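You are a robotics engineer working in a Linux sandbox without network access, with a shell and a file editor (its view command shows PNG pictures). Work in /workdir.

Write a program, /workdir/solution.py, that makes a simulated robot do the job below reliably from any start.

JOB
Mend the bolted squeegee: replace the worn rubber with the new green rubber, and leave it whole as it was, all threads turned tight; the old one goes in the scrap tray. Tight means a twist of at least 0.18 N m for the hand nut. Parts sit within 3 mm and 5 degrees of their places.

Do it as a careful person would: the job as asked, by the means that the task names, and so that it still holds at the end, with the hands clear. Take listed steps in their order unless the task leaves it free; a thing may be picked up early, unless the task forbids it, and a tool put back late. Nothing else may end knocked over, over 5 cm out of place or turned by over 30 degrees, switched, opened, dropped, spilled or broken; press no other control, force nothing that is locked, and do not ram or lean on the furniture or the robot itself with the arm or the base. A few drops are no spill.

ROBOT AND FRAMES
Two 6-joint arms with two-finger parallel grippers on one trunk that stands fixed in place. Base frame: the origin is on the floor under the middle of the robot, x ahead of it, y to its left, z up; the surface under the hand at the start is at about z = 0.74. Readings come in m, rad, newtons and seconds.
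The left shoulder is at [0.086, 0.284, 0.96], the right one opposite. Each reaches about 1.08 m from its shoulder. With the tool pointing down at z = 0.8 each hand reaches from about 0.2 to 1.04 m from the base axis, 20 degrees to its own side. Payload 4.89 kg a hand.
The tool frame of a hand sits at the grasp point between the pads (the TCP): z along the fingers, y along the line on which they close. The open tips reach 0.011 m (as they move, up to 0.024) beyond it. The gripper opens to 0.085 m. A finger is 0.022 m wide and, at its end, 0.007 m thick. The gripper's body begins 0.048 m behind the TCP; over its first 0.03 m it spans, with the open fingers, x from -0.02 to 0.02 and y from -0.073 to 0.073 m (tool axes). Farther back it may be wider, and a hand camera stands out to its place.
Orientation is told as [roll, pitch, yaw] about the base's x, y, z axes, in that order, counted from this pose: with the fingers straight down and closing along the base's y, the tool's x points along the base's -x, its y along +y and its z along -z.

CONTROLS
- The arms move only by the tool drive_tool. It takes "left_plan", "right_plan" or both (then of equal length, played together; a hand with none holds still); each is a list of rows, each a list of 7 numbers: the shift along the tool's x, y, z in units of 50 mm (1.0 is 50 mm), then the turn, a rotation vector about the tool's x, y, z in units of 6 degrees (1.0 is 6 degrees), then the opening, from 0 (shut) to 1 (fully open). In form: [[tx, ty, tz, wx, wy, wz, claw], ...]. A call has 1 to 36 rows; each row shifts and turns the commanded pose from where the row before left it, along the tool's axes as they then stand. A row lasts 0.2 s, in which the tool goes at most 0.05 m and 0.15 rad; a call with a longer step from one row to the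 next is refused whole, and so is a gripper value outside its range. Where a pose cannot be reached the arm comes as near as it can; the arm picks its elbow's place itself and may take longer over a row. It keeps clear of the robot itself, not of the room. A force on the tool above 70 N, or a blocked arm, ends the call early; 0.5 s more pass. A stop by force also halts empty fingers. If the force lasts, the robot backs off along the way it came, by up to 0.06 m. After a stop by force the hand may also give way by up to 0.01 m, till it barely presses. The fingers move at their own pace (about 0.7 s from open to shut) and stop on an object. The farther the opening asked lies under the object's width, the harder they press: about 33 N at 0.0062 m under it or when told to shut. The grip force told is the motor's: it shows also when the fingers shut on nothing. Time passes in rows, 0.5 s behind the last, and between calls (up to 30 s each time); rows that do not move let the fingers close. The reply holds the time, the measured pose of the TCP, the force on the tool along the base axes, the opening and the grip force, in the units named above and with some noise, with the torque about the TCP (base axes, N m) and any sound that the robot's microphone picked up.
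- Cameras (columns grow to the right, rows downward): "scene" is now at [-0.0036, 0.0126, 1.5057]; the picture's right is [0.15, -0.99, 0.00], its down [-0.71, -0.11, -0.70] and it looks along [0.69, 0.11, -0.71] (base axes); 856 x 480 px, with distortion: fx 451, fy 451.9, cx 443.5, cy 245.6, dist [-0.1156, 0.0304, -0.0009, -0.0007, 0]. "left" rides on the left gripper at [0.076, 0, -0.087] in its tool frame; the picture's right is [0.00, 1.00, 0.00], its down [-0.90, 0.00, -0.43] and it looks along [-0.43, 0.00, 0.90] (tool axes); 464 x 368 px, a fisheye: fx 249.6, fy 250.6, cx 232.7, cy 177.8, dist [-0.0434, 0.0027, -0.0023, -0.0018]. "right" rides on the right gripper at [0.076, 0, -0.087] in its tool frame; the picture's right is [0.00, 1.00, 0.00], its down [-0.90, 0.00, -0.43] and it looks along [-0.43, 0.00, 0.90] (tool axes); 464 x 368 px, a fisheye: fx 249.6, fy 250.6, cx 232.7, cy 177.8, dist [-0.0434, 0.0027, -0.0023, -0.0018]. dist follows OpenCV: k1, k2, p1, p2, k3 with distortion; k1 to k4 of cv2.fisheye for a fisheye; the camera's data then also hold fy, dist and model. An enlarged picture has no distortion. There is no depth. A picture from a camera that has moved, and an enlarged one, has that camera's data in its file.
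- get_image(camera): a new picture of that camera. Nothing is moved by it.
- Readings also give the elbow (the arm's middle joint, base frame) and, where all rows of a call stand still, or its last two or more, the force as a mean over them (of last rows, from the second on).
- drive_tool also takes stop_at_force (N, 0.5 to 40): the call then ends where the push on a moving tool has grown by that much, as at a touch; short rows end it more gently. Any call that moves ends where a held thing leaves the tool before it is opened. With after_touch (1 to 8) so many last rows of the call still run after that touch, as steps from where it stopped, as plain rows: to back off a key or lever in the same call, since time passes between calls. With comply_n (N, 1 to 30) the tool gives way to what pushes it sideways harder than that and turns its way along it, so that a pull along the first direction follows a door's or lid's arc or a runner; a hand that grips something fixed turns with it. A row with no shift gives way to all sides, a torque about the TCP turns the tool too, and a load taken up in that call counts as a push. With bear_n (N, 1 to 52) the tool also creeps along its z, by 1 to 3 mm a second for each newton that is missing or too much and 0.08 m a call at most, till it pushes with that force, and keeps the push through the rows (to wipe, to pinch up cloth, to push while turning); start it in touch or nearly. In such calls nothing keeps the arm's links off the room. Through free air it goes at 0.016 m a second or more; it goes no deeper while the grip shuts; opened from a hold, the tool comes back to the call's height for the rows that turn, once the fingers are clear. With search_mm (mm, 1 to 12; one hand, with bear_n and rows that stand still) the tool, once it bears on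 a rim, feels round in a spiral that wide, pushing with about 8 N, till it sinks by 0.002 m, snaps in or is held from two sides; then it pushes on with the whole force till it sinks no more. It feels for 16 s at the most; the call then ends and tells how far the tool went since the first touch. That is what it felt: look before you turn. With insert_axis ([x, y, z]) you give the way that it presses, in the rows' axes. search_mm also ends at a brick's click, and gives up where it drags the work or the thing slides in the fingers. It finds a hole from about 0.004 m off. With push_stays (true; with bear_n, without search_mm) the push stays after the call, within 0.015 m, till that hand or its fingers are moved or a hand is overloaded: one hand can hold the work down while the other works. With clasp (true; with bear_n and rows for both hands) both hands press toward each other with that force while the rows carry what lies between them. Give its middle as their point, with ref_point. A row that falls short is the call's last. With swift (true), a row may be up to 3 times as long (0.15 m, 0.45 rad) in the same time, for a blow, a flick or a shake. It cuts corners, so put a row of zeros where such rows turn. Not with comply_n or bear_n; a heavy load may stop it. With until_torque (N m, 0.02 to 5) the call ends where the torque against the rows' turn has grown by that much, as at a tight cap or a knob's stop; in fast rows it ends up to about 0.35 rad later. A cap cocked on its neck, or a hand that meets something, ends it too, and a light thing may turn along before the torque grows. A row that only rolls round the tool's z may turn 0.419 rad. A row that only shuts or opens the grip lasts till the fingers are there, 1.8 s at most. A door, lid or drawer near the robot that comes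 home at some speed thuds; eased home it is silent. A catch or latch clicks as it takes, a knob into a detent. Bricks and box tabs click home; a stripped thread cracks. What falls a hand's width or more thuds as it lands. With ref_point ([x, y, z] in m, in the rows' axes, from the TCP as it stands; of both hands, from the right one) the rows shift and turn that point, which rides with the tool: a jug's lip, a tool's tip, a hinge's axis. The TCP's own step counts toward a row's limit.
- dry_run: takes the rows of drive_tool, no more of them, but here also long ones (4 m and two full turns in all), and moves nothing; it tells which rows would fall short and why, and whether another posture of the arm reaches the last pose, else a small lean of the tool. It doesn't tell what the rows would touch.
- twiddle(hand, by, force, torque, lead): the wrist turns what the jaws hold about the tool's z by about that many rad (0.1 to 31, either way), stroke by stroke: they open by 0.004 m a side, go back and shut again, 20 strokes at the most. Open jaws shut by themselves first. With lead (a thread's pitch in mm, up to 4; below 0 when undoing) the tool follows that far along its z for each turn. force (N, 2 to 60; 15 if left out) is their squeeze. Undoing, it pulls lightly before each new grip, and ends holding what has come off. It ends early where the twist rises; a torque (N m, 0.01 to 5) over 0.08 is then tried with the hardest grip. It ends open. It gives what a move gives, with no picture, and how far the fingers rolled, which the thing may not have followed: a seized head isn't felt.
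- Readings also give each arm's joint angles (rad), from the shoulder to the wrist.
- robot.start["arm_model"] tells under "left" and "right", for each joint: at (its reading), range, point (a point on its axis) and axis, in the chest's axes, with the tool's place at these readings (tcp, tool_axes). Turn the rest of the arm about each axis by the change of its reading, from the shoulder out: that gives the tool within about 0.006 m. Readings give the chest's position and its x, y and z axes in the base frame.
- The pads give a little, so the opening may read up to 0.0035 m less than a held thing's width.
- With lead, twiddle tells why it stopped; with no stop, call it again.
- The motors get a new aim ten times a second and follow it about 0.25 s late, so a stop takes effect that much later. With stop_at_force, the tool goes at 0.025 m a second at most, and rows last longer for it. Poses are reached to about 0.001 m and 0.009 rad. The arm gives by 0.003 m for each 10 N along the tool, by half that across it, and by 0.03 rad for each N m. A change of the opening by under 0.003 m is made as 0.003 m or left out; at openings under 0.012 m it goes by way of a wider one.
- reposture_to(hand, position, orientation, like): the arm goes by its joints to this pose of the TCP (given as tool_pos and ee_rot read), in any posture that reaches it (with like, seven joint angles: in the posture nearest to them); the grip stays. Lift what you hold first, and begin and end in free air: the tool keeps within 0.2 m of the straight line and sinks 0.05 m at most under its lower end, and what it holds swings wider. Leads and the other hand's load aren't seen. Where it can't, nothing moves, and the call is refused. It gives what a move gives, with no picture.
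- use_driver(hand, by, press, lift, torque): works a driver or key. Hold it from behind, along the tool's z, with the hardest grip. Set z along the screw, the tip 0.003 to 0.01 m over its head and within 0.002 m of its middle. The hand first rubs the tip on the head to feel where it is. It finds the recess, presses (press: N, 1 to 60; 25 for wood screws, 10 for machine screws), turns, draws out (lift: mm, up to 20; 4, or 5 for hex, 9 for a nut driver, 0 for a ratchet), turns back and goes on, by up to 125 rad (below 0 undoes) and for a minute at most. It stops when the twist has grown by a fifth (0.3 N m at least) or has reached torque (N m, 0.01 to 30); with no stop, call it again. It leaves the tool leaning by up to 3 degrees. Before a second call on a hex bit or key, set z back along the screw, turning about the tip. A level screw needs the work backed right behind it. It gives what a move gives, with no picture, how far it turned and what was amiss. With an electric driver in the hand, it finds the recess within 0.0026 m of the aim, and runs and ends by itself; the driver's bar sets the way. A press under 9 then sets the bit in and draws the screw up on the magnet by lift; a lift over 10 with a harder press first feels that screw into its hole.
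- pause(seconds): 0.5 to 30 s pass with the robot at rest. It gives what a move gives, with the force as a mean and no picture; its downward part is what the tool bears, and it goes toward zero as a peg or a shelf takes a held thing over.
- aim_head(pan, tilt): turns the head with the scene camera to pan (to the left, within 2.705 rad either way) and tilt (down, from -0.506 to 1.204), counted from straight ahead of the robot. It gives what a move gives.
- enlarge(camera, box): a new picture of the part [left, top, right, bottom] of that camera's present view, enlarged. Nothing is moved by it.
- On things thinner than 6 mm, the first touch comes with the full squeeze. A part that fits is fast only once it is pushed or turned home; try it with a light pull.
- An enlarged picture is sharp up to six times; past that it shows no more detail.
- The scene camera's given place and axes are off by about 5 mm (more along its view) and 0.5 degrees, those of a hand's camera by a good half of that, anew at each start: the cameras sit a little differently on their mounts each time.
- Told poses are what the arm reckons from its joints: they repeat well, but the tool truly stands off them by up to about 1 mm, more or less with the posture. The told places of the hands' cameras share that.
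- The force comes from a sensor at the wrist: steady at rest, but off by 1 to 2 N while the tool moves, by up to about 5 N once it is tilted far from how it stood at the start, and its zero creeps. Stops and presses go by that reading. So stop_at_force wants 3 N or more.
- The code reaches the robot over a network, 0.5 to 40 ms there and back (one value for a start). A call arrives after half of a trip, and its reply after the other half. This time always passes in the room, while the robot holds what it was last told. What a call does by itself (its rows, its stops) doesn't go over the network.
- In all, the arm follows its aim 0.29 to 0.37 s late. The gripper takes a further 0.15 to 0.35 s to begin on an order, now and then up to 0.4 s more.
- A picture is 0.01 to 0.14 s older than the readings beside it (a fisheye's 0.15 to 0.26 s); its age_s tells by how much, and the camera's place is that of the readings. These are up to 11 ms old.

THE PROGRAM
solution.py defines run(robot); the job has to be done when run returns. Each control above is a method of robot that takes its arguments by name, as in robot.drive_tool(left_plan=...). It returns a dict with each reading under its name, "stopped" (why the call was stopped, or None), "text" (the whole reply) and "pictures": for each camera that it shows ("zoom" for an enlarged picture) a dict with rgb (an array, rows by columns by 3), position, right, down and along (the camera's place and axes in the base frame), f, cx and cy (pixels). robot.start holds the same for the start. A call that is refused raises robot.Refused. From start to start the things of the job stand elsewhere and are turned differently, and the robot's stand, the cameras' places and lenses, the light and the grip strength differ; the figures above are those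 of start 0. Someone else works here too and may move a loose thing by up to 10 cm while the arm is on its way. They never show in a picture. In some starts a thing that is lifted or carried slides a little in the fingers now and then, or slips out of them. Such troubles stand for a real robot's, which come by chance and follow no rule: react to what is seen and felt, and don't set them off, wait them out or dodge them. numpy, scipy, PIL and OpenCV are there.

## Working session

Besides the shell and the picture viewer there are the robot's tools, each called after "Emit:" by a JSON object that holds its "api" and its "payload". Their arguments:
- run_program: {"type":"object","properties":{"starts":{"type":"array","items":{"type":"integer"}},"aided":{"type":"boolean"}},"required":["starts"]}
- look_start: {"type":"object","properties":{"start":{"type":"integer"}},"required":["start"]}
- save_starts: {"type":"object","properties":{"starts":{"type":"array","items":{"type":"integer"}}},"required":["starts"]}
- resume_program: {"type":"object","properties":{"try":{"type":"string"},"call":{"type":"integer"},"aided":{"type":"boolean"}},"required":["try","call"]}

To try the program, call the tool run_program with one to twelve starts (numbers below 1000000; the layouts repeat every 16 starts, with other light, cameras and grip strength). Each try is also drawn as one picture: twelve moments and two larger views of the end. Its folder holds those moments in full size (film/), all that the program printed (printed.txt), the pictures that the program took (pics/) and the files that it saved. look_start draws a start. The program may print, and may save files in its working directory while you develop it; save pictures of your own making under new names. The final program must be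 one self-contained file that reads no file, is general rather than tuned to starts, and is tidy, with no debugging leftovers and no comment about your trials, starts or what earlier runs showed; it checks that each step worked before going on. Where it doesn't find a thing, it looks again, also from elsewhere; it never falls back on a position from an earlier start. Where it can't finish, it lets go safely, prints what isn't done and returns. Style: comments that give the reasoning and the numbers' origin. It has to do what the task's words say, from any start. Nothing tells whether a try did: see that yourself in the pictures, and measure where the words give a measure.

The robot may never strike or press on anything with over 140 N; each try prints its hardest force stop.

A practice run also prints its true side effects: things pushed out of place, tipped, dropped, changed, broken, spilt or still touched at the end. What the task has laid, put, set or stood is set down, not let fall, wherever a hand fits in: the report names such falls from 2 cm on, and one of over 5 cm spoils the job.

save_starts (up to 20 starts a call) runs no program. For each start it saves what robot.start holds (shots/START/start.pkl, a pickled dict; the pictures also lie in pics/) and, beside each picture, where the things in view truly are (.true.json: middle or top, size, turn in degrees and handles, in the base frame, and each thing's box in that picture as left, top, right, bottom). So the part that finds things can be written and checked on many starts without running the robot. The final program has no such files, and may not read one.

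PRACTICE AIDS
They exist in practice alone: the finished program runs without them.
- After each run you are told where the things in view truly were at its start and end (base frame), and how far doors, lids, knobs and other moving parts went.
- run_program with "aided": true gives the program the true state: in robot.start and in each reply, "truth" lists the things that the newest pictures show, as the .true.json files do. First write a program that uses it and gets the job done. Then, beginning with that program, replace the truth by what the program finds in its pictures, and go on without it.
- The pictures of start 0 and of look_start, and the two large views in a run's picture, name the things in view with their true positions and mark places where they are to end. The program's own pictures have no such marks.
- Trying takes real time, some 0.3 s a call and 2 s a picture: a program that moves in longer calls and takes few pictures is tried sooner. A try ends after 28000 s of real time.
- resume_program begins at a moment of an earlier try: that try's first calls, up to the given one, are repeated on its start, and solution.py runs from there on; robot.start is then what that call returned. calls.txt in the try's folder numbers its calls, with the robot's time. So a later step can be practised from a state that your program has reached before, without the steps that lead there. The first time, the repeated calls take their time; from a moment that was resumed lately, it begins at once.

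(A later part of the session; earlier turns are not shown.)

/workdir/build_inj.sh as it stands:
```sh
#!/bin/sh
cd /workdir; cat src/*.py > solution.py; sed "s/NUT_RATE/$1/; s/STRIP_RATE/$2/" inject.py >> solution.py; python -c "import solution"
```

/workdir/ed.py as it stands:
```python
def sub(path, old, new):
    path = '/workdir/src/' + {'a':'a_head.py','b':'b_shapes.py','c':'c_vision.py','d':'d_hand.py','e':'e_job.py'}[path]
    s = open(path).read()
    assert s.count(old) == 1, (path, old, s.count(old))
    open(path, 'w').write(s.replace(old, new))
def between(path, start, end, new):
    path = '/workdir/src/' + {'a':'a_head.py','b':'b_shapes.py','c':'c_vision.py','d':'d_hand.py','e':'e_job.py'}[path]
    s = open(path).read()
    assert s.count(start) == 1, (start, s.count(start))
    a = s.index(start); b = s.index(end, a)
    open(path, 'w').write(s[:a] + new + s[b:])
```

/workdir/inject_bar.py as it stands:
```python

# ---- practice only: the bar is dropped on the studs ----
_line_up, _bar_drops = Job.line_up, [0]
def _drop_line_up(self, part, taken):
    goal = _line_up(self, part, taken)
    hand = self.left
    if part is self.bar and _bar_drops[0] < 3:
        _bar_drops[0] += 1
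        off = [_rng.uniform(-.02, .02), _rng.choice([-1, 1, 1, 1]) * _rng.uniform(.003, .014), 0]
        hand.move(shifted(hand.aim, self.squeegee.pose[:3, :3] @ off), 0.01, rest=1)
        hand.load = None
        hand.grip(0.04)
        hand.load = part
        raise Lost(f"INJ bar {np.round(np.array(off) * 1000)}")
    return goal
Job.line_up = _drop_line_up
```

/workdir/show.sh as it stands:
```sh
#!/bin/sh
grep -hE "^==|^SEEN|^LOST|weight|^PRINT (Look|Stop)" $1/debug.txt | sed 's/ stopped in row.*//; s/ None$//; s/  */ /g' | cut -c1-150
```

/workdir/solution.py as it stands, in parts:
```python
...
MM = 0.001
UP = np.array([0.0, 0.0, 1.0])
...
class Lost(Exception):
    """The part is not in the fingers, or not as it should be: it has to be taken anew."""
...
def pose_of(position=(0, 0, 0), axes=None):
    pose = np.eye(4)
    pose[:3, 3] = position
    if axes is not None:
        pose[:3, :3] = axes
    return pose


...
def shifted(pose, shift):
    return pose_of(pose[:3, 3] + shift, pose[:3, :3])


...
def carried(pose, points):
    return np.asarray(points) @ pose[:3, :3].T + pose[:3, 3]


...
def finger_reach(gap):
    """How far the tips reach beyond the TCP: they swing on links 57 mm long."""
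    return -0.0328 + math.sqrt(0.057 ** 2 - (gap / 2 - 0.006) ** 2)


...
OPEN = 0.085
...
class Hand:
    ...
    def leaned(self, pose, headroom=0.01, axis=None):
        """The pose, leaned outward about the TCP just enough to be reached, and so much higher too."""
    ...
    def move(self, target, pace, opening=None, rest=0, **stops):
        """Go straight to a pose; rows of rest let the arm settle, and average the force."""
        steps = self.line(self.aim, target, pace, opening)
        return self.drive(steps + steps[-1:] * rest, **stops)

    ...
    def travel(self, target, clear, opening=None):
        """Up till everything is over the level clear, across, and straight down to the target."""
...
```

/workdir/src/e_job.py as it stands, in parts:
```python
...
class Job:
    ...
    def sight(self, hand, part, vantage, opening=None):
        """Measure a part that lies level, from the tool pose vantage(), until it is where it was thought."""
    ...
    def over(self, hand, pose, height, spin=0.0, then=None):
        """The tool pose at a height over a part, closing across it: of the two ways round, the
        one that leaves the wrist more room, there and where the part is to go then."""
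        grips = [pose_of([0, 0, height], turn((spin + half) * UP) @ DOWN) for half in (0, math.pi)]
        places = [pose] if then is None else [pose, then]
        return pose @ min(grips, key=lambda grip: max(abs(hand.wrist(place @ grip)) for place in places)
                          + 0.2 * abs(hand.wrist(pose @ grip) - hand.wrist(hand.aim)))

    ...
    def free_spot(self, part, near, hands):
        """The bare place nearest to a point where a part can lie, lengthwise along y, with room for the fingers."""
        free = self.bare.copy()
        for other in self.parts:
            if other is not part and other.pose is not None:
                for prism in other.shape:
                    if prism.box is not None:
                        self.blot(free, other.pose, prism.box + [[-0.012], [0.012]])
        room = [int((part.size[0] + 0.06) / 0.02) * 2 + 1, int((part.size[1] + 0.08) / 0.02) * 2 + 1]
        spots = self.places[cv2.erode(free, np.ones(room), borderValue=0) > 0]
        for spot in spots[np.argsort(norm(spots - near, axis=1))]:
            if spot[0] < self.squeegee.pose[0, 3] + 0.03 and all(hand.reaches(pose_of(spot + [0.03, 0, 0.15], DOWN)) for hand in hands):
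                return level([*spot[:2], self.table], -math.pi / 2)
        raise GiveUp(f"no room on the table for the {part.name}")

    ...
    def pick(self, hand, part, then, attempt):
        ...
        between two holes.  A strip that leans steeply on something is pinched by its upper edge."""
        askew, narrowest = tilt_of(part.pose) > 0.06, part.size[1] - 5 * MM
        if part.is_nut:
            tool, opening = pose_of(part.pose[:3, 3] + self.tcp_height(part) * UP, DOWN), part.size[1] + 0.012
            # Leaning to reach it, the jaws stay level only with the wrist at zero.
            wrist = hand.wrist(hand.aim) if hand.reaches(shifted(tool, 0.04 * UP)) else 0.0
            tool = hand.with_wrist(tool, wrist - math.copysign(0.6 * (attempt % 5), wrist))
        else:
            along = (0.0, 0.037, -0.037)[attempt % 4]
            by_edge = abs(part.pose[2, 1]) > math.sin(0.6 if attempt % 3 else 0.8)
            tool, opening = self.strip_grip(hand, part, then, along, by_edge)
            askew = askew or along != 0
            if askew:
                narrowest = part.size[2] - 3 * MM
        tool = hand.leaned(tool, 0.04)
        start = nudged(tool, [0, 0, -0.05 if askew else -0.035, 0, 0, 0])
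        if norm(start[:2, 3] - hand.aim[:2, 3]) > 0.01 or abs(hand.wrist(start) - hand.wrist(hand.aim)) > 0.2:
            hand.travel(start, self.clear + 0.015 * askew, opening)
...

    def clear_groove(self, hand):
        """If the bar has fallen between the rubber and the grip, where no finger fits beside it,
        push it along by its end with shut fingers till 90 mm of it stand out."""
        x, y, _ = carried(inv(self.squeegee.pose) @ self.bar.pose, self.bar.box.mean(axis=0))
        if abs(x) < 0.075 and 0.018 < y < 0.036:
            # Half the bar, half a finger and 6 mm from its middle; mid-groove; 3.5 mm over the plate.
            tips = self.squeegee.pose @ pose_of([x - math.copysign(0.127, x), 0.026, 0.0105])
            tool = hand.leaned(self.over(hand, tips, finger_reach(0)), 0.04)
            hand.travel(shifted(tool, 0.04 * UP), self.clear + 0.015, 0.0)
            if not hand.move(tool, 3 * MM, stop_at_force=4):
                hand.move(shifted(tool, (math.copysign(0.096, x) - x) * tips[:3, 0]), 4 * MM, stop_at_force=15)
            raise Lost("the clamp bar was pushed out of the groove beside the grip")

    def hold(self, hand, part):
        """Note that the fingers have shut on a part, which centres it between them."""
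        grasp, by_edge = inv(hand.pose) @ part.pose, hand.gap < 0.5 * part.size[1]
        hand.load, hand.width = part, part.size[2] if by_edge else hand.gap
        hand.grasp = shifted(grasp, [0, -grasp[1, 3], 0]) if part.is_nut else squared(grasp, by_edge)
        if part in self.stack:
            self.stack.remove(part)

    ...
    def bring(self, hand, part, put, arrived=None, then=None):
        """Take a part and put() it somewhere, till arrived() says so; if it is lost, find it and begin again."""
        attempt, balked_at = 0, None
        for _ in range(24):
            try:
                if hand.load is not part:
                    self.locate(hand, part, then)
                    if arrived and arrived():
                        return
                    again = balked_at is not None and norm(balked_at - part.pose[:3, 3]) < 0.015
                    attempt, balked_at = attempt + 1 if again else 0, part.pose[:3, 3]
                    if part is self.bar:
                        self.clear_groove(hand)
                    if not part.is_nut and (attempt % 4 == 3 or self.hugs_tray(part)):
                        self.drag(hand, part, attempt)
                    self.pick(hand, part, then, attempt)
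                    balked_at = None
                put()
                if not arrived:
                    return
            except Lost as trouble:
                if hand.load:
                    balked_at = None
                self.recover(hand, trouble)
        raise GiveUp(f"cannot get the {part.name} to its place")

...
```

```bash
cd /workdir && cp -r src src_033 && cat ed.py && python - <<'EOF'
from ed import *
between('e', '    def clear_groove(self, hand):', '    def hold(self, hand, part):', '''    def free_end(self, hand, attempt):
        """In the groove between the rubber and the grip, no finger fits beside a fallen bar.  It is then pushed
        along by its end till 40 mm stand out, and taken there.  Gives that place along the bar, or else 0."""
        lying = inv(self.squeegee.pose) @ self.bar.pose
        x, y, _ = carried(lying, self.bar.box.mean(axis=0))
        in_groove = abs(x) < 0.075 and 0.018 < y < 0.036
        if in_groove and abs(x) > 0.028:
            return math.copysign(0.096, x * lying[0, 0])
        if in_groove and attempt:
            # Half the bar, half a finger and 6 mm from its middle; mid-groove; 3.5 mm over the plate.
            tips = self.squeegee.pose @ pose_of([x - math.copysign(0.127, x), 0.026, 0.0105])
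            tool = hand.leaned(self.over(hand, tips, finger_reach(0)), 0.04)
            hand.travel(shifted(tool, 0.04 * UP), self.clear + 0.015, 0.0)
            if not hand.move(tool, 3 * MM, stop_at_force=4):
                hand.move(shifted(tool, (math.copysign(0.046, x) - x) * tips[:3, 0]), 4 * MM, stop_at_force=15)
            self.sight(hand, self.squeegee, lambda: hand.leaned(self.over(hand, self.squeegee.pose, 0.1)), OPEN)
            raise Lost("the clamp bar was pushed out of the groove beside the grip")
        return 0.0

''')
sub('e', '''                    if part is self.bar:
                        self.clear_groove(hand)
''', '')
sub('e', '''            along = (0.0, 0.037, -0.037)[attempt % 4]
''', '''            along = part is self.bar and self.free_end(hand, attempt) or (0.0, 0.037, -0.037)[attempt % 4]
''')
EOF
sed -n '/def free_end/,/def hold/p' src/e_job.py | tail -8; sed -i 's/_bar_drops\[0\] < 3/_bar_drops[0] < 1/; s/_rng.choice(\[-1, 1, 1, 1\]) \* //' inject_bar.py; ./build_inj.sh 0 0 && cat inject_bar.py >> solution.py && python -c "import solution" && cat inject.py
```

```text
def sub(path, old, new):
    path = '/workdir/src/' + {'a':'a_head.py','b':'b_shapes.py','c':'c_vision.py','d':'d_hand.py','e':'e_job.py'}[path]
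    s = open(path).read()
    assert s.count(old) == 1, (path, old, s.count(old))
    open(path, 'w').write(s.replace(old, new))
def between(path, start, end, new):
    path = '/workdir/src/' + {'a':'a_head.py','b':'b_shapes.py','c':'c_vision.py','d':'d_hand.py','e':'e_job.py'}[path]
    s = open(path).read()
    assert s.count(start) == 1, (start, s.count(start))
    a = s.index(start); b = s.index(end, a)
    open(path, 'w').write(s[:a] + new + s[b:])
            hand.travel(shifted(tool, 0.04 * UP), self.clear + 0.015, 0.0)
            if not hand.move(tool, 3 * MM, stop_at_force=4):
                hand.move(shifted(tool, (math.copysign(0.046, x) - x) * tips[:3, 0]), 4 * MM, stop_at_force=15)
            self.sight(hand, self.squeegee, lambda: hand.leaned(self.over(hand, self.squeegee.pose, 0.1)), OPEN)
            raise Lost("the clamp bar was pushed out of the groove beside the grip")
        return 0.0

    def hold(self, hand, part):

# ---- practice only: deliberate drops ----
import random
_drive, _look, _inspect = Hand.drive, Hand.look, Job.inspect
_rng, _drops, _truth = random.Random(), {}, [None]
RATE = {'nut': NUT_RATE, 'strip': STRIP_RATE}
def _inj_drive(self, steps, **stops):
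    part = self.load
    if part and _drops.get(part.name, 0) < (2 if part.is_nut else 3 if 'worn' in part.name else 5) and self.reply['clock'] < 1900 and steps[0][1] == 0:
        for k, (pose, o) in enumerate(steps):
            P, job = pose @ self.grasp, _job[0]
            near = min(norm(P[:2, 3] - o.pose[:2, 3]) for o in (job.squeegee, job.tray)) < 0.17 or P[0, 3] > job.squeegee.pose[0, 3]
            near = near and (not part.is_nut or job.bar in job.stack and job.green in job.stack)
            if near and abs(self.grasp[2, 2]) > 0.9 and P[2, 3] > 0.74 + 0.036 and _rng.random() < RATE['nut' if part.is_nut else 'strip']:
                _drops[part.name] = _drops.get(part.name, 0) + 1
                self.load = None
                wide = min(OPEN, part.size[1] + 0.014)
                if k and _drive(self, steps[:k]):
                    self.load = part; raise Lost('real slip')
                _drive(self, [(p, wide) for p, _ in steps[k:k + 3]] + [(steps[min(k + 2, len(steps) - 1)][0], wide)])
                self.load = part
                raise Lost(f"INJ {part.name}")
    return _drive(self, steps, **stops)
def _inj_look(self):
    robot = self.robot
    class R:
        def get_image(_, **k):
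            r = robot.get_image(**k); _truth[0] = r.get('truth'); return r
    self.robot = R()
    try: return _look(self)
    finally: self.robot = robot
def _inj_inspect(self, hand, part, then=None):
    try: return _inspect(self, hand, part, then)
    finally:
        c = carried(part.pose, part.box.mean(axis=0)) * 1000
        ts = [t for t in _truth[0] or [] if t['name'] in part.name and 'centre' in t]
        t = min(ts, key=lambda t: norm(np.array(t['centre']) * 1000 - c)) if ts else None
        rel = inv(self.squeegee.pose) @ part.pose
        LOG("SEEN", part.name, "rel", np.round(rel[:3, 3] * 1000), round(math.degrees(yaw_of(rel))), "pitch", round(math.degrees(math.asin(part.pose[2, 0]))), "roll", round(math.degrees(math.asin(np.clip(part.pose[2, 1], -1, 1)))),
            *(("| off", np.round(np.array(t['centre']) * 1000 - c, 1), "true tilt", t['tilt']) if t else ("| no truth",)), "fit", _n[0])
Hand.drive, Hand.look, Job.inspect = _inj_drive, _inj_look, _inj_inspect
_print = print
def print(*a, **k):
    if k: return _print(*a, **k)
    LOG("PRINT", *a)
    if not str(a[0]).startswith(("Once", "Looking")): _print(*a)
_job, _init = [None], Job.__init__
def _inj_init(self, robot):
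    _init(self, robot); _job[0] = self
Job.__init__ = _inj_init

_steps = Job.steps
if not RATE['nut']: Job.steps = lambda self: _steps(self)[:8]  # CUT
_read = Hand.read
def _inj_read(self, reply):
    _read(self, reply)
    t = reply.get('stopped') or ''
    if t and 'as much as was asked' not in t and 'torque' not in t: LOG("PRINT Stop!", reply['clock'], t[:110])
    if reply['clock'] > 2400 and not _drops.get('cut'):
        _drops['cut'] = 1; raise GiveUp("practice time is up")
Hand.read = _inj_read
```

```bash
cd /workdir && python - <<'EOF'
from ed import *
sub('e', "in_groove = abs(x) < 0.075 and 0.018 < y < 0.036", "in_groove = abs(x) < 0.075 and 0.018 < y < 0.036 and abs(lying[0, 0]) > 0.98")
EOF
./build_inj.sh 0 0 && cat inject_bar.py >> solution.py && python -c "import solution" && echo ok
```

```text
ok
```

Emit:
{"api": "run_program", "payload": {"starts": [1,4,15,9,12,6], "aided": true}}

```text
start 1: the program ran to its end; ended at 1072 s after 597 calls; force stops 0; side effects: none; picture: runs/034_start1/film.png
truly, at the start (base frame, m): squeegee handle middle [0.904, 0.218, 0.758], turned -98.0 degrees; green rubber middle [0.911, 0.569, 0.765], turned -123.0 degrees; clamp bar middle [0.876, 0.222, 0.76], turned -98.0 degrees; hand nut middle [0.886, 0.297, 0.773], turned -98.0 degrees; hand nut middle [0.876, 0.222, 0.773], turned -98.0 degrees; hand nut middle [0.866, 0.148, 0.773], turned -98.0 degrees; worn rubber middle [0.865, 0.224, 0.751], turned -98.0 degrees; scrap tray top [0.97, -0.127, 0.744], turned -90.0 degrees; spares board middle [0.911, 0.569, 0.75], turned -123.0 degrees; scrap tray middle [0.97, -0.127, 0.755], turned -90.0 degrees
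truly, at the end (base frame, m): squeegee handle middle [0.854, 0.182, 0.758], turned -76.0 degrees; green rubber middle [0.816, 0.172, 0.751], turned -76.0 degrees; clamp bar middle [0.826, 0.176, 0.76], turned -76.0 degrees; hand nut middle [0.7, 0.301, 0.748], turned 67.0 degrees; hand nut middle [0.7, 0.221, 0.748], turned 65.0 degrees; hand nut middle [0.699, 0.141, 0.748], turned 66.0 degrees; worn rubber middle [0.974, -0.13, 0.748], turned -91.0 degrees; scrap tray top [0.97, -0.127, 0.744], turned -90.0 degrees; folded teal t-shirt middle [0.755, -0.529, 0.792], turned -90.0 degrees; squeegee leaflet middle [1.153, 0.232, 0.873], turned -92.0 degrees; folded teal t-shirt middle [0.762, -0.523, 0.771], turned -89.0 degrees; folded teal t-shirt middle [0.754, -0.531, 0.75], turned -91.0 degrees; scrap tray middle [0.97, -0.127, 0.755], turned -90.0 degrees; spares board middle [0.912, 0.569, 0.75], turned -123.0 degrees
The squeegee is mended.

start 4: the program ran to its end; ended at 774 s after 426 calls; force stops 0; side effects: none; picture: runs/034_start4/film.png
truly, at the start (base frame, m): squeegee handle middle [0.775, 0.12, 0.758], turned -123.0 degrees; green rubber middle [0.847, 0.402, 0.765], turned -108.0 degrees; clamp bar middle [0.751, 0.136, 0.76], turned -123.0 degrees; hand nut middle [0.793, 0.198, 0.773], turned -123.0 degrees; hand nut middle [0.751, 0.136, 0.773], turned -123.0 degrees; hand nut middle [0.71, 0.073, 0.773], turned -123.0 degrees; worn rubber middle [0.742, 0.142, 0.751], turned -123.0 degrees; scrap tray top [0.825, -0.242, 0.744], turned -96.0 degrees; scrap tray middle [0.825, -0.242, 0.755], turned -96.0 degrees; spares board middle [0.847, 0.402, 0.75], turned -108.0 degrees
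truly, at the end (base frame, m): squeegee handle middle [0.782, 0.13, 0.758], turned -121.0 degrees; green rubber middle [0.747, 0.151, 0.751], turned -121.0 degrees; clamp bar middle [0.757, 0.145, 0.76], turned -121.0 degrees; hand nut middle [0.572, 0.2, 0.748], turned 36.0 degrees; hand nut middle [0.571, 0.111, 0.748], turned 52.0 degrees; hand nut middle [0.571, 0.02, 0.748], turned 45.0 degrees; worn rubber middle [0.823, -0.244, 0.748], turned -96.0 degrees; scrap tray top [0.825, -0.242, 0.744], turned -96.0 degrees; folded teal t-shirt middle [0.655, -0.629, 0.792], turned -90.0 degrees; folded teal t-shirt middle [0.662, -0.623, 0.771], turned -89.0 degrees; spares board middle [0.846, 0.402, 0.75], turned -108.0 degrees; folded teal t-shirt middle [0.654, -0.631, 0.75], turned -91.0 degrees; squeegee leaflet middle [1.065, -0.003, 0.873], turned -87.0 degrees; scrap tray middle [0.825, -0.242, 0.755], turned -96.0 degrees
The squeegee is mended.

start 15: the program ran to its end; ended at 1200 s after 710 calls; force stops 0; side effects: none; picture: runs/034_start15/film.png
truly, at the start (base frame, m): squeegee handle middle [0.815, 0.215, 0.758], turned -137.0 degrees; green rubber middle [0.848, 0.57, 0.765], turned -112.0 degrees; clamp bar middle [0.796, 0.236, 0.76], turned -137.0 degrees; hand nut middle [0.851, 0.287, 0.773], turned -137.0 degrees; hand nut middle [0.796, 0.236, 0.773], turned -137.0 degrees; hand nut middle [0.741, 0.184, 0.773], turned -137.0 degrees; worn rubber middle [0.788, 0.244, 0.751], turned -137.0 degrees; scrap tray top [0.9, -0.121, 0.744], turned -92.0 degrees; spares board middle [0.848, 0.57, 0.75], turned -112.0 degrees; scrap tray middle [0.9, -0.121, 0.755], turned -92.0 degrees
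truly, at the end (base frame, m): squeegee handle middle [0.9, 0.265, 0.758], turned -122.0 degrees; green rubber middle [0.867, 0.286, 0.751], turned -122.0 degrees; clamp bar middle [0.876, 0.281, 0.76], turned -122.0 degrees; hand nut middle [0.62, 0.29, 0.748], turned 31.0 degrees; hand nut middle [0.619, 0.2, 0.748], turned 29.0 degrees; hand nut middle [0.61, 0.11, 0.748], turned 28.0 degrees; worn rubber middle [0.902, -0.123, 0.748], turned -92.0 degrees; scrap tray top [0.9, -0.121, 0.744], turned -92.0 degrees; squeegee leaflet middle [1.091, 0.203, 0.873], turned -93.0 degrees; folded teal t-shirt middle [0.655, -0.529, 0.792], turned -90.0 degrees; folded teal t-shirt middle [0.662, -0.523, 0.771], turned -89.0 degrees; folded teal t-shirt middle [0.654, -0.531, 0.75], turned -91.0 degrees; spares board middle [0.848, 0.57, 0.75], turned -112.0 degrees; scrap tray middle [0.9, -0.121, 0.755], turned -92.0 degrees
The squeegee is mended.

start 9: the program ran to its end; ended at 864 s after 474 calls; force stops 0; side effects: none; picture: runs/034_start9/film.png
truly, at the start (base frame, m): squeegee handle middle [0.733, 0.15, 0.758], turned -97.0 degrees; green rubber middle [0.94, 0.481, 0.765], turned -100.0 degrees; clamp bar middle [0.705, 0.154, 0.76], turned -97.0 degrees; hand nut middle [0.714, 0.228, 0.773], turned -97.0 degrees; hand nut middle [0.705, 0.154, 0.773], turned -97.0 degrees; hand nut middle [0.695, 0.079, 0.773], turned -97.0 degrees; worn rubber middle [0.694, 0.155, 0.751], turned -97.0 degrees; scrap tray top [0.939, -0.134, 0.744], turned -101.0 degrees
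truly, at the end (base frame, m): squeegee handle middle [0.741, 0.199, 0.758], turned -94.0 degrees; green rubber middle [0.701, 0.202, 0.751], turned -94.0 degrees; clamp bar middle [0.713, 0.201, 0.76], turned -93.0 degrees; hand nut middle [0.53, 0.229, 0.748], turned 66.0 degrees; hand nut middle [0.53, 0.15, 0.748], turned 68.0 degrees; hand nut middle [0.529, 0.071, 0.748], turned 70.0 degrees; worn rubber middle [0.942, -0.137, 0.748], turned -102.0 degrees; scrap tray top [0.939, -0.134, 0.744], turned -101.0 degrees; folded teal t-shirt middle [0.705, -0.579, 0.792], turned -90.0 degrees; folded teal t-shirt middle [0.712, -0.573, 0.771], turned -89.0 degrees; folded teal t-shirt middle [0.704, -0.581, 0.75], turned -91.0 degrees; spares board middle [0.941, 0.481, 0.75], turned -100.0 degrees; scrap tray middle [0.939, -0.134, 0.755], turned -101.0 degrees; squeegee leaflet middle [1.14, 0.15, 0.873], turned -90.0 degrees
The squeegee is mended.

start 12: the program ran to its end; ended at 1227 s after 757 calls; force stops 0; side effects: none; picture: runs/034_start12/film.png
truly, at the start (base frame, m): squeegee handle middle [0.842, 0.129, 0.758], turned -38.0 degrees; green rubber middle [0.891, 0.414, 0.765], turned -103.0 degrees; clamp bar middle [0.825, 0.106, 0.76], turned -38.0 degrees; hand nut middle [0.765, 0.152, 0.773], turned -38.0 degrees; hand nut middle [0.825, 0.106, 0.773], turned -38.0 degrees; hand nut middle [0.884, 0.06, 0.773], turned -38.0 degrees; worn rubber middle [0.818, 0.097, 0.751], turned -38.0 degrees; scrap tray top [0.9, -0.208, 0.744], turned -96.0 degrees; scrap tray middle [0.9, -0.208, 0.755], turned -96.0 degrees; spares board middle [0.891, 0.414, 0.75], turned -103.0 degrees
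truly, at the end (base frame, m): squeegee handle middle [0.664, 0.279, 0.758], turned -39.0 degrees; green rubber middle [0.638, 0.247, 0.751], turned -39.0 degrees; clamp bar middle [0.647, 0.288, 0.758], turned -39.0 degrees; hand nut middle [0.64, 0.151, 0.748], turned 125.0 degrees; hand nut middle [0.65, 0.069, 0.748], turned 127.0 degrees; hand nut middle [0.655, -0.016, 0.748], turned 135.0 degrees; worn rubber middle [0.902, -0.211, 0.748], turned -96.0 degrees; scrap tray top [0.901, -0.208, 0.744], turned -96.0 degrees; folded teal t-shirt middle [0.655, -0.629, 0.792], turned -90.0 degrees; folded teal t-shirt middle [0.662, -0.623, 0.771], turned -89.0 degrees; folded teal t-shirt middle [0.654, -0.631, 0.75], turned -91.0 degrees
Stopped: cannot get the clamp bar to its place.
Not done: put on the clamp bar.

start 6: the program ran to its end; ended at 1026 s after 588 calls; force stops 0; side effects: none; picture: runs/034_start6/film.png
truly, at the start (base frame, m): squeegee handle middle [0.762, 0.251, 0.758], turned -109.0 degrees; green rubber middle [0.871, 0.565, 0.765], turned -78.0 degrees; clamp bar middle [0.735, 0.26, 0.76], turned -109.0 degrees; hand nut middle [0.759, 0.331, 0.773], turned -109.0 degrees; hand nut middle [0.735, 0.26, 0.773], turned -109.0 degrees; hand nut middle [0.711, 0.189, 0.773], turned -109.0 degrees; worn rubber middle [0.724, 0.263, 0.751], turned -109.0 degrees; scrap tray top [0.88, -0.066, 0.744], turned -71.0 degrees; spares board middle [0.871, 0.565, 0.75], turned -78.0 degrees
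truly, at the end (base frame, m): squeegee handle middle [0.787, 0.242, 0.758], turned -116.0 degrees; green rubber middle [0.751, 0.26, 0.751], turned -116.0 degrees; clamp bar middle [0.762, 0.254, 0.76], turned -116.0 degrees; hand nut middle [0.559, 0.33, 0.748], turned 57.0 degrees; hand nut middle [0.558, 0.25, 0.748], turned 59.0 degrees; hand nut middle [0.559, 0.17, 0.748], turned 56.0 degrees; worn rubber middle [0.882, -0.068, 0.748], turned -71.0 degrees; scrap tray top [0.88, -0.066, 0.744], turned -71.0 degrees; folded teal t-shirt middle [0.705, -0.479, 0.792], turned -90.0 degrees; folded teal t-shirt middle [0.712, -0.473, 0.771], turned -89.0 degrees; folded teal t-shirt middle [0.704, -0.481, 0.75], turned -91.0 degrees; spares board middle [0.871, 0.565, 0.75], turned -78.0 degrees; squeegee leaflet middle [1.121, 0.24, 0.873], turned -96.0 degrees; scrap tray middle [0.88, -0.066, 0.755], turned -71.0 degrees
The squeegee is mended.
```

```bash
cd /workdir && for s in 1 4 15 9 12 6; do echo "--- $s"; ./show.sh runs/034_start$s | sed -n '/put on the clamp bar/,$p' | grep -vE "weight|==" | sed 's/the clamp bar/bar/; s/clamp bar//; s/the fingers//; s/ \[0\.[0-9 .-]*\] *$//; s/ | off.*true/ true/; s/ fit.*//' | cut -c1-80 | head -26; done
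```

```text
--- 1
SEEN  rel [-235. -210. 0.] 7 pitch 0 roll 0 true tilt 0
LOST INJ bar [11. 11. 0.] 612.9
SEEN  rel [10. 33. 16.] 0 pitch 0 roll 52 true tilt 128
LOST  met something beside bar 636.0
SEEN  rel [11. 32. 14.] 1 pitch -1 roll 26 true tilt 128
LOST bar was pushed out of the groove beside the grip 664.3
SEEN  rel [10. 31. 14.] 0 pitch -1 roll 25 true tilt 128
LOST bar was pushed out of the groove beside the grip 692.1
PRINT Looking for bar.
SEEN  rel [11. 32. 14.] 1 pitch -1 roll 29 true tilt 128
LOST bar was slid aside, to make room for  736.2
SEEN  rel [14. 28. 15.] 0 pitch 0 roll 40 true tilt 141
LOST bar was pushed out of the groove beside the grip 767.2
SEEN  rel [25. 29. 14.] 0 pitch 0 roll 40 true tilt 141
LOST  met something beside bar 788.6
SEEN  rel [25. 29. 14.] 0 pitch 0 roll 39 true tilt 141
LOST bar was pushed out of the groove beside the grip 817.4
SEEN  rel [30. 29. 14.] 0 pitch 0 roll 40 true tilt 141
LOST  met something beside bar 836.2
SEEN  rel [30. 29. 15.] 0 pitch 0 roll 39 true tilt 141
LOST bar was slid aside, to make room for  862.7
PRINT Looking for bar.
SEEN  rel [33. 31. 14.] 0 pitch 0 roll 40 true tilt 141
LOST  met something beside bar 900.5
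PRINT Looking for bar.
SEEN  rel [33. 31. 14.] 0 pitch 0 roll 40 true tilt 141
--- 4
SEEN  rel [-125. -171. 0.] 31 pitch 0 roll 0 true tilt 0
LOST INJ bar [-3. 4. 0.] 598.8
PRINT Looking for bar.
SEEN  rel [-2. 26. 6.] 0 pitch 0 roll 0 true tilt 180
LOST  met something beside bar 637.9
SEEN  rel [-2. 26. 6.] 0 pitch 0 roll 0 true tilt 180
LOST bar was pushed out of the groove beside the grip 671.0
SEEN  rel [-28. 25. 6.] 0 pitch 0 roll 0 true tilt 180
LOST bar was laid flat, to be taken squarely 719.2
SEEN  rel [-115. -170. 0.] 32 pitch 0 roll 0 | no truth
SEEN  rel [ 0. 0. 15.] 0 pitch 0 roll 0 true tilt 180
--- 15
SEEN  rel [ -85. -246. 0.] 44 pitch 0 roll 0 true tilt 0
LOST INJ bar [-18. 5. 0.] 598.9
SEEN  rel [-16. 27. 12.] 0 pitch 0 roll 18 true tilt 162
LOST  met something beside bar 621.6
SEEN  rel [-17. 27. 12.] 0 pitch 0 roll 17 true tilt 162
LOST bar was pushed out of the groove beside the grip 652.5
SEEN  rel [-1. 27. 11.] 2 pitch -6 roll 18 true tilt 163
LOST bar was pushed out of the groove beside the grip 683.4
SEEN  rel [-1. 27. 11.] 2 pitch -6 roll 18 true tilt 163
LOST  met something beside bar 703.7
PRINT Looking for bar.
SEEN  rel [-17. 27. 12.] 0 pitch 0 roll 17 true tilt 163
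LOST  met something beside bar 743.6
SEEN  rel [-17. 27. 12.] 0 pitch 0 roll 17 true tilt 163
LOST bar was pushed out of the groove beside the grip 774.4
SEEN  rel [-17. 27. 11.] 0 pitch 0 roll 17 true tilt 163
LOST  met something beside bar 795.5
SEEN  rel [-17. 27. 12.] 0 pitch 0 roll 17 true tilt 163
LOST bar was pushed out of the groove beside the grip 822.0
SEEN  rel [-17. 27. 12.] 0 pitch 0 roll 18 true tilt 163
LOST bar was pushed out of the groove beside the grip 851.3
SEEN  rel [-1. 25. 11.] 1 pitch -7 roll 5 true tilt 165
LOST bar was slid aside, to make room for  877.9
SEEN  rel [-17. 50. 7.] 9 pitch 0 roll 0 true tilt 180
LOST  met something beside bar 904.0
SEEN  rel [-17. 49. 6.] 10 pitch 0 roll 0 true tilt 180
--- 9
SEEN  rel [-232. -121. 0.] 5 pitch 0 roll 0 true tilt 0
LOST INJ bar [-5. 14. 0.] 653.6
SEEN  rel [-4. 34. 17.] 0 pitch 0 roll 58 true tilt 123
LOST  met something beside bar 676.8
SEEN  rel [-3. 34. 17.] 0 pitch 0 roll 57 true tilt 123
LOST bar was pushed out of the groove beside the grip 709.6
SEEN  rel [-6. 31. 17.] 1 pitch -2 roll 30 true tilt 125
LOST  met something beside bar 728.9
SEEN  rel [-8. 33. 16.] 0 pitch 0 roll 55 true tilt 125
LOST bar was pushed out of the groove beside the grip 762.9
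SEEN  rel [-28. 30. 15.] 0 pitch 0 roll 46 true tilt 134
LOST bar was laid flat, to be taken squarely 808.5
SEEN  rel [-192. -118. 0.] 4 pitch 0 roll 0 | no truth
SEEN  rel [ 0. 0. 14.] 0 pitch 0 roll 0 true tilt 180
--- 12
SEEN  rel [-256. 111. 0.] -53 pitch 0 roll 0 true tilt 0
LOST INJ bar [-18. 5. 0.] 615.9
SEEN  rel [-18. 27. 14.] -1 pitch 1 roll 27 true tilt 153
LOST  met something beside bar 638.4
SEEN  rel [-18. 27. 14.] 0 pitch 1 roll 26 true tilt 153
LOST bar was pushed out of the groove beside the grip 668.7
SEEN  rel [-18. 27. 14.] 0 pitch 0 roll 26 true tilt 153
LOST  met something beside bar 689.7
SEEN  rel [-18. 27. 14.] 0 pitch 1 roll 26 true tilt 153
LOST bar was pushed out of the groove beside the grip 720.5
SEEN  rel [-17. 27. 14.] 0 pitch 0 roll 26 true tilt 154
LOST  met something beside bar 741.7
SEEN  rel [-18. 27. 14.] 0 pitch 1 roll 26 true tilt 154
LOST bar was pushed out of the groove beside the grip 772.5
SEEN  rel [-18. 27. 14.] 0 pitch 0 roll 25 true tilt 154
LOST  met something beside bar 794.0
SEEN  rel [-18. 27. 14.] 0 pitch 1 roll 25 true tilt 154
LOST bar was pushed out of the groove beside the grip 824.5
SEEN  rel [-18. 27. 14.] 0 pitch 1 roll 25 true tilt 154
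LOST  met something beside bar 845.9
SEEN  rel [-19. 27. 14.] 0 pitch 1 roll 26 true tilt 154
LOST bar was pushed out of the groove beside the grip 875.9
SEEN  rel [-19. 27. 14.] 0 pitch 1 roll 25 true tilt 154
LOST  met something beside bar 897.4
SEEN  rel [-18. 27. 14.] 0 pitch 1 roll 25 true tilt 155
LOST bar was pushed out of the groove beside the grip 927.9
--- 6
SEEN  rel [-165. -144. 0.] 18 pitch 0 roll 0 true tilt 0
LOST INJ bar [17. 5. 0.] 625.4
SEEN  rel [17. 26. 7.] 0 pitch 0 roll 0 true tilt 180
LOST  met something beside bar 646.5
SEEN  rel [18. 25. 7.] 0 pitch 0 roll 0 true tilt 180
LOST bar was pushed out of the groove beside the grip 673.0
SEEN  rel [18. 25. 7.] 0 pitch 0 roll 0 true tilt 180
LOST bar was pushed out of the groove beside the grip 700.9
SEEN  rel [ 3. 26. 9.] 0 pitch 5 roll 3 true tilt 180
LOST bar was slid aside, to make room for  727.9
SEEN  rel [41. 52. 9.] -4 pitch -1 roll 5 true tilt 180
LOST  met something beside bar 757.1
SEEN  rel [41. 52. 4.] -5 pitch 0 roll 0 true tilt 180
LOST  met something beside bar 776.2
SEEN  rel [41. 49. 7.] -5 pitch 0 roll 0 true tilt 180
LOST  met something beside bar 795.2
SEEN  rel [40. 50. 7.] -5 pitch 0 roll 0 true tilt 180
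LOST bar was slid aside, to make room for  819.8
SEEN  rel [72. 46. 7.] -5 pitch 0 roll 0 true tilt 180
LOST  met something beside bar 837.4
SEEN  rel [72. 39. 7.] -7 pitch 0 roll 0 true tilt 180
LOST  met something beside bar 856.8
SEEN  rel [72. 39. 7.] -7 pitch 0 roll 0 true tilt 180
LOST  met something beside bar 875.3
SEEN  rel [72. 39. 7.] -7 pitch 0 roll 0 true tilt 180
LOST bar was slid aside, to make room for  900.2
```

```bash
cd /workdir && python - <<'EOF'
from ed import *
sub('e', '''        if in_groove and abs(x) > 0.028:
            return math.copysign(0.096, x * lying[0, 0])
''', '''        if in_groove and abs(x) > 0.015:
            # Half the squeegee, half a finger and 4 mm from the squeegee's middle.
            return math.copysign(max(0.09, 0.125 - abs(x)), x * lying[0, 0])
''')
sub('e', '''It is then pushed
        along by its end till 40 mm stand out, and taken there.  Gives that place along the bar, or else 0."""''',
'''It is then taken
        by an end, which is first pushed out if under 15 mm of it stand out.  Gives that place along it, or else 0."""''')
EOF
./build_inj.sh 0 0 && cat inject_bar.py >> solution.py && python -c "import solution" && echo ok
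```

```text
ok
```

Emit:
{"api": "run_program", "payload": {"starts": [1,4,15,9,12,6], "aided": true}}

```text
start 1: the program ran to its end; ended at 783 s after 415 calls; force stops 0; side effects: none; picture: runs/035_start1/film.png
truly, at the start (base frame, m): squeegee handle middle [0.904, 0.218, 0.758], turned -98.0 degrees; green rubber middle [0.911, 0.569, 0.765], turned -123.0 degrees; clamp bar middle [0.876, 0.222, 0.76], turned -98.0 degrees; hand nut middle [0.886, 0.297, 0.773], turned -98.0 degrees; hand nut middle [0.876, 0.222, 0.773], turned -98.0 degrees; hand nut middle [0.866, 0.148, 0.773], turned -98.0 degrees; worn rubber middle [0.865, 0.224, 0.751], turned -98.0 degrees; scrap tray top [0.97, -0.127, 0.744], turned -90.0 degrees; spares board middle [0.911, 0.569, 0.75], turned -123.0 degrees; scrap tray middle [0.97, -0.127, 0.755], turned -90.0 degrees
truly, at the end (base frame, m): squeegee handle middle [0.905, 0.207, 0.758], turned -97.0 degrees; green rubber middle [0.865, 0.212, 0.751], turned -97.0 degrees; clamp bar middle [0.877, 0.211, 0.76], turned -97.0 degrees; hand nut middle [0.699, 0.301, 0.748], turned 65.0 degrees; hand nut middle [0.699, 0.221, 0.748], turned 64.0 degrees; hand nut middle [0.699, 0.141, 0.748], turned 66.0 degrees; worn rubber middle [0.975, -0.129, 0.748], turned -90.0 degrees; scrap tray top [0.97, -0.127, 0.744], turned -90.0 degrees; squeegee leaflet middle [1.153, 0.232, 0.873], turned -92.0 degrees; folded teal t-shirt middle [0.755, -0.529, 0.792], turned -90.0 degrees; folded teal t-shirt middle [0.762, -0.523, 0.771], turned -89.0 degrees; folded teal t-shirt middle [0.754, -0.531, 0.75], turned -91.0 degrees; scrap tray middle [0.97, -0.127, 0.755], turned -90.0 degrees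; spares board middle [0.911, 0.569, 0.75], turned -123.0 degrees
The squeegee is mended.

start 4: the program ran to its end; ended at 1050 s after 611 calls; force stops 0; side effects: none; picture: runs/035_start4/film.png
truly, at the start (base frame, m): squeegee handle middle [0.775, 0.12, 0.758], turned -123.0 degrees; green rubber middle [0.847, 0.402, 0.765], turned -108.0 degrees; clamp bar middle [0.751, 0.136, 0.76], turned -123.0 degrees; hand nut middle [0.793, 0.198, 0.773], turned -123.0 degrees; hand nut middle [0.751, 0.136, 0.773], turned -123.0 degrees; hand nut middle [0.71, 0.073, 0.773], turned -123.0 degrees; worn rubber middle [0.742, 0.142, 0.751], turned -123.0 degrees; scrap tray top [0.825, -0.242, 0.744], turned -96.0 degrees; scrap tray middle [0.825, -0.242, 0.755], turned -96.0 degrees; spares board middle [0.847, 0.402, 0.75], turned -108.0 degrees
truly, at the end (base frame, m): squeegee handle middle [0.846, 0.224, 0.758], turned -123.0 degrees; green rubber middle [0.812, 0.245, 0.751], turned -122.0 degrees; clamp bar middle [0.823, 0.239, 0.76], turned -123.0 degrees; hand nut middle [0.571, 0.2, 0.748], turned 36.0 degrees; hand nut middle [0.571, 0.11, 0.748], turned 43.0 degrees; hand nut middle [0.571, 0.021, 0.748], turned 44.0 degrees; worn rubber middle [0.823, -0.245, 0.748], turned -96.0 degrees; scrap tray top [0.825, -0.242, 0.744], turned -96.0 degrees; folded teal t-shirt middle [0.655, -0.629, 0.792], turned -90.0 degrees; spares board middle [0.879, 0.49, 0.75], turned -99.0 degrees; folded teal t-shirt middle [0.662, -0.623, 0.771], turned -89.0 degrees; folded teal t-shirt middle [0.654, -0.631, 0.75], turned -91.0 degrees; squeegee leaflet middle [1.065, -0.003, 0.873], turned -87.0 degrees
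The squeegee is mended.

start 15: the program ran to its end; ended at 1192 s after 739 calls; force stops 0; side effects: none; picture: runs/035_start15/film.png
truly, at the start (base frame, m): squeegee handle middle [0.815, 0.215, 0.758], turned -137.0 degrees; green rubber middle [0.848, 0.57, 0.765], turned -112.0 degrees; clamp bar middle [0.796, 0.236, 0.76], turned -137.0 degrees; hand nut middle [0.851, 0.287, 0.773], turned -137.0 degrees; hand nut middle [0.796, 0.236, 0.773], turned -137.0 degrees; hand nut middle [0.741, 0.184, 0.773], turned -137.0 degrees; worn rubber middle [0.788, 0.244, 0.751], turned -137.0 degrees; scrap tray top [0.9, -0.121, 0.744], turned -92.0 degrees; spares board middle [0.848, 0.57, 0.75], turned -112.0 degrees; scrap tray middle [0.9, -0.121, 0.755], turned -92.0 degrees
truly, at the end (base frame, m): squeegee handle middle [0.709, 0.086, 0.758], turned -138.0 degrees; green rubber middle [0.682, 0.116, 0.751], turned -138.0 degrees; clamp bar middle [0.696, 0.079, 0.758], turned -138.0 degrees; hand nut middle [0.61, 0.29, 0.748], turned 30.0 degrees; hand nut middle [0.61, 0.2, 0.748], turned 29.0 degrees; hand nut middle [0.609, 0.11, 0.748], turned 26.0 degrees; worn rubber middle [0.901, -0.123, 0.748], turned -92.0 degrees; scrap tray top [0.9, -0.121, 0.744], turned -92.0 degrees; folded teal t-shirt middle [0.655, -0.529, 0.792], turned -90.0 degrees; folded teal t-shirt middle [0.662, -0.523, 0.771], turned -89.0 degrees; folded teal t-shirt middle [0.654, -0.531, 0.75], turned -91.0 degrees; spares board middle [0.849, 0.57, 0.75], turned -112.0 degrees
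Stopped: cannot get the clamp bar to its place.
Not done: put on the clamp bar.

start 9: the program ran to its end; ended at 911 s after 495 calls; force stops 0; side effects: none; picture: runs/035_start9/film.png
truly, at the start (base frame, m): squeegee handle middle [0.733, 0.15, 0.758], turned -97.0 degrees; green rubber middle [0.94, 0.481, 0.765], turned -100.0 degrees; clamp bar middle [0.705, 0.154, 0.76], turned -97.0 degrees; hand nut middle [0.714, 0.228, 0.773], turned -97.0 degrees; hand nut middle [0.705, 0.154, 0.773], turned -97.0 degrees; hand nut middle [0.695, 0.079, 0.773], turned -97.0 degrees; worn rubber middle [0.694, 0.155, 0.751], turned -97.0 degrees; scrap tray top [0.939, -0.134, 0.744], turned -101.0 degrees
truly, at the end (base frame, m): squeegee handle middle [0.737, 0.143, 0.758], turned -96.0 degrees; green rubber middle [0.697, 0.149, 0.751], turned -96.0 degrees; clamp bar middle [0.708, 0.146, 0.76], turned -97.0 degrees; hand nut middle [0.53, 0.23, 0.748], turned 65.0 degrees; hand nut middle [0.529, 0.15, 0.748], turned 65.0 degrees; hand nut middle [0.53, 0.07, 0.748], turned 69.0 degrees; worn rubber middle [0.942, -0.136, 0.748], turned -101.0 degrees; scrap tray top [0.939, -0.134, 0.744], turned -101.0 degrees; folded teal t-shirt middle [0.705, -0.579, 0.792], turned -90.0 degrees; folded teal t-shirt middle [0.712, -0.573, 0.771], turned -89.0 degrees; folded teal t-shirt middle [0.704, -0.581, 0.75], turned -91.0 degrees; scrap tray middle [0.939, -0.134, 0.755], turned -101.0 degrees; spares board middle [0.94, 0.482, 0.75], turned -100.0 degrees; squeegee leaflet middle [1.14, 0.15, 0.873], turned -90.0 degrees
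The squeegee is mended.

start 12: the program ran to its end; ended at 916 s after 516 calls; force stops 0; side effects: none; picture: runs/035_start12/film.png
truly, at the start (base frame, m): squeegee handle middle [0.842, 0.129, 0.758], turned -38.0 degrees; green rubber middle [0.891, 0.414, 0.765], turned -103.0 degrees; clamp bar middle [0.825, 0.106, 0.76], turned -38.0 degrees; hand nut middle [0.765, 0.152, 0.773], turned -38.0 degrees; hand nut middle [0.825, 0.106, 0.773], turned -38.0 degrees; hand nut middle [0.884, 0.06, 0.773], turned -38.0 degrees; worn rubber middle [0.818, 0.097, 0.751], turned -38.0 degrees; scrap tray top [0.9, -0.208, 0.744], turned -96.0 degrees; scrap tray middle [0.9, -0.208, 0.755], turned -96.0 degrees; spares board middle [0.891, 0.414, 0.75], turned -103.0 degrees
truly, at the end (base frame, m): squeegee handle middle [0.754, 0.002, 0.758], turned 7.0 degrees; green rubber middle [0.76, -0.037, 0.751], turned 7.0 degrees; clamp bar middle [0.758, -0.026, 0.76], turned 7.0 degrees; hand nut middle [0.639, 0.15, 0.748], turned 127.0 degrees; hand nut middle [0.639, 0.059, 0.748], turned 127.0 degrees; hand nut middle [0.633, -0.027, 0.748], turned 98.0 degrees; worn rubber middle [0.902, -0.211, 0.748], turned -96.0 degrees; scrap tray top [0.902, -0.208, 0.744], turned -96.0 degrees; scrap tray middle [0.902, -0.208, 0.755], turned -96.0 degrees; folded teal t-shirt middle [0.655, -0.629, 0.792], turned -90.0 degrees; folded teal t-shirt middle [0.662, -0.623, 0.771], turned -89.0 degrees; folded teal t-shirt middle [0.654, -0.631, 0.75], turned -91.0 degrees; squeegee leaflet middle [1.09, 0.1, 0.873], turned -90.0 degrees
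The squeegee is mended.

start 6: the program ran to its end; ended at 878 s after 484 calls; force stops 0; side effects: none; picture: runs/035_start6/film.png
truly, at the start (base frame, m): squeegee handle middle [0.762, 0.251, 0.758], turned -109.0 degrees; green rubber middle [0.871, 0.565, 0.765], turned -78.0 degrees; clamp bar middle [0.735, 0.26, 0.76], turned -109.0 degrees; hand nut middle [0.759, 0.331, 0.773], turned -109.0 degrees; hand nut middle [0.735, 0.26, 0.773], turned -109.0 degrees; hand nut middle [0.711, 0.189, 0.773], turned -109.0 degrees; worn rubber middle [0.724, 0.263, 0.751], turned -109.0 degrees; scrap tray top [0.88, -0.066, 0.744], turned -71.0 degrees; spares board middle [0.871, 0.565, 0.75], turned -78.0 degrees
truly, at the end (base frame, m): squeegee handle middle [0.763, 0.254, 0.758], turned -108.0 degrees; green rubber middle [0.725, 0.266, 0.751], turned -107.0 degrees; clamp bar middle [0.735, 0.263, 0.76], turned -107.0 degrees; hand nut middle [0.559, 0.331, 0.748], turned 58.0 degrees; hand nut middle [0.559, 0.251, 0.748], turned 59.0 degrees; hand nut middle [0.558, 0.171, 0.748], turned 56.0 degrees; worn rubber middle [0.882, -0.063, 0.748], turned -71.0 degrees; scrap tray top [0.882, -0.066, 0.744], turned -71.0 degrees; folded teal t-shirt middle [0.705, -0.479, 0.792], turned -90.0 degrees; folded teal t-shirt middle [0.712, -0.473, 0.771], turned -89.0 degrees; folded teal t-shirt middle [0.704, -0.481, 0.75], turned -91.0 degrees; spares board middle [0.871, 0.565, 0.75], turned -78.0 degrees; scrap tray middle [0.882, -0.066, 0.755], turned -71.0 degrees; squeegee leaflet middle [1.121, 0.24, 0.873], turned -96.0 degrees
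The squeegee is mended.
```

```bash
cd /workdir && for s in 1 4 15 9 12 6; do echo "--- $s"; ./show.sh runs/035_start$s | sed -n '/put on the clamp bar/,$p' | grep -vE "weight|==" | sed 's/the clamp bar/bar/; s/clamp bar//; s/the fingers//; s/ \[0\.[0-9 .-]*\] *$//; s/ | off.*true/ true/; s/ fit.*//; s/was pushed out.*grip/pushed/; s/met something beside bar/met/; s/was laid flat.*squarely/laid flat/; s/was slid aside.*for/slid/; s/ [0-9]*\.[0-9]$//' | cut -c1-60 | sed -n 3,20p | tr '\n' ';' ; echo; done
```

```text
--- 1
SEEN  rel [10. 32. 16.] 0 pitch 0 roll 50 true tilt 130;LOST  met;SEEN  rel [10. 31. 15.] 1 pitch 0 roll 32 true tilt 130;LOST bar pushed;PRINT Looking for bar.;SEEN  rel [29. 29. 14.] 0 pitch 0 roll 39 true tilt 141;LOST bar laid flat 730.0 [ 0.79 -0.15 0.8 ] ;SEEN  rel [278. -52. 0.] 7 pitch 0 roll 0 | no truth;SEEN  rel [ 0. 1. 15.] 0 pitch 0 roll 0 true tilt 180;
--- 4
SEEN  rel [-1. 26. 10.] 1 pitch -7 roll 12 true tilt 161;LOST  met;SEEN  rel [-2. 27. 11.] 2 pitch -5 roll 19 true tilt 161;LOST bar pushed;SEEN  rel [-14. 27. 12.] 0 pitch 0 roll 18 true tilt 162;LOST  met;PRINT Looking for bar.;SEEN  rel [-14. 27. 12.] 0 pitch 0 roll 19 true tilt 162;LOST bar pushed;SEEN  rel [-1. 27. 10.] 2 pitch -6 roll 17 true tilt 162;LOST bar pushed;SEEN  rel [-1. 28. 10.] 2 pitch -6 roll 18 true tilt 163;LOST  met;SEEN  rel [-1. 27. 11.] 2 pitch -5 roll 17 true tilt 162;LOST bar pushed;SEEN  rel [-15. 27. 12.] 0 pitch 0 roll 17 true tilt 164;LOST  met;SEEN  rel [-2. 27. 11.] 2 pitch -5 roll 16 true tilt 164;
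--- 15
SEEN  rel [13. 28. 14.] 0 pitch 0 roll 30 true tilt 150;LOST  met;SEEN  rel [12. 29. 14.] 0 pitch 0 roll 30 true tilt 150;LOST bar pushed;SEEN  rel [12. 28. 13.] -1 pitch 0 roll 30 true tilt 150;LOST  met;SEEN  rel [12. 29. 14.] -1 pitch 0 roll 31 true tilt 150;LOST bar pushed;SEEN  rel [11. 28. 14.] -1 pitch 1 roll 29 true tilt 151;LOST  met;SEEN  rel [13. 29. 13.] 0 pitch 0 roll 29 true tilt 151;LOST bar pushed;SEEN  rel [12. 28. 14.] -1 pitch 1 roll 29 true tilt 151;LOST  met;SEEN  rel [13. 28. 13.] 0 pitch 0 roll 29 true tilt 151;LOST bar pushed;SEEN  rel [13. 28. 14.] 0 pitch 0 roll 29 true tilt 151;LOST bar pushed;
--- 9
LOST bar slipped out of ;SEEN  rel [-226. -107. 0.] 7 pitch 0 roll 0 true tilt 0;LOST INJ bar [4. 5. 0.];PRINT Looking for bar.;SEEN  rel [ 4. 26. 7.] 0 pitch 0 roll 0 true tilt 180;LOST  met;SEEN  rel [ 4. 25. 6.] 0 pitch 0 roll 0 true tilt 180;LOST bar pushed;SEEN  rel [31. 26. 7.] 0 pitch 0 roll 0 true tilt 180;LOST bar laid flat 858.4 [ 0.65 -0.22 0.8 ] ;SEEN  rel [282. -26. 0.] 7 pitch 0 roll 0 true tilt 180;SEEN  rel [-0. -0. 14.] 0 pitch 0 roll 0 true tilt 180;
--- 12
SEEN  rel [ 8. 30. 16.] 0 pitch 0 roll 48 true tilt 136;LOST  met;PRINT Looking for bar.;SEEN  rel [ 3. 32. 12.] -1 pitch 3 roll 43 true tilt 136;LOST bar pushed;SEEN  rel [21. 29. 15.] 0 pitch 0 roll 44 true tilt 141;LOST bar laid flat 858.1 [ 0.67 -0.31 0.8 ] ;SEEN  rel [ 47. -348. 0.] -53 pitch 0 roll 0 true tilt 180;SEEN  rel [ 0. 0. 15.] 0 pitch 0 roll 0 true tilt 180;
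--- 6
SEEN  rel [ 7. 31. 21.] -2 pitch 1 roll 82 true tilt 90;LOST  met;PRINT Looking for bar.;PRINT Looking for bar.;SEEN  rel [ 7. 26. 12.] 1 pitch -5 roll 1 true tilt 90;LOST bar pushed;SEEN  rel [46. 28. 24.] 2 pitch -6 roll 84 true tilt 90;LOST bar laid flat 775.1 [ 0.67 -0.22 0.78] ;SEEN  rel [396. 43. 12.] 19 pitch 0 roll 89 true tilt 90;LOST bar laid flat 822.0 [ 0.61 -0.13 0.8 ] ;SEEN  rel [414. -13. 0.] 17 pitch 0 roll 0 true tilt 180;SEEN  rel [-1. -0. 14.] 0 pitch 0 roll 0 true tilt 180;
```

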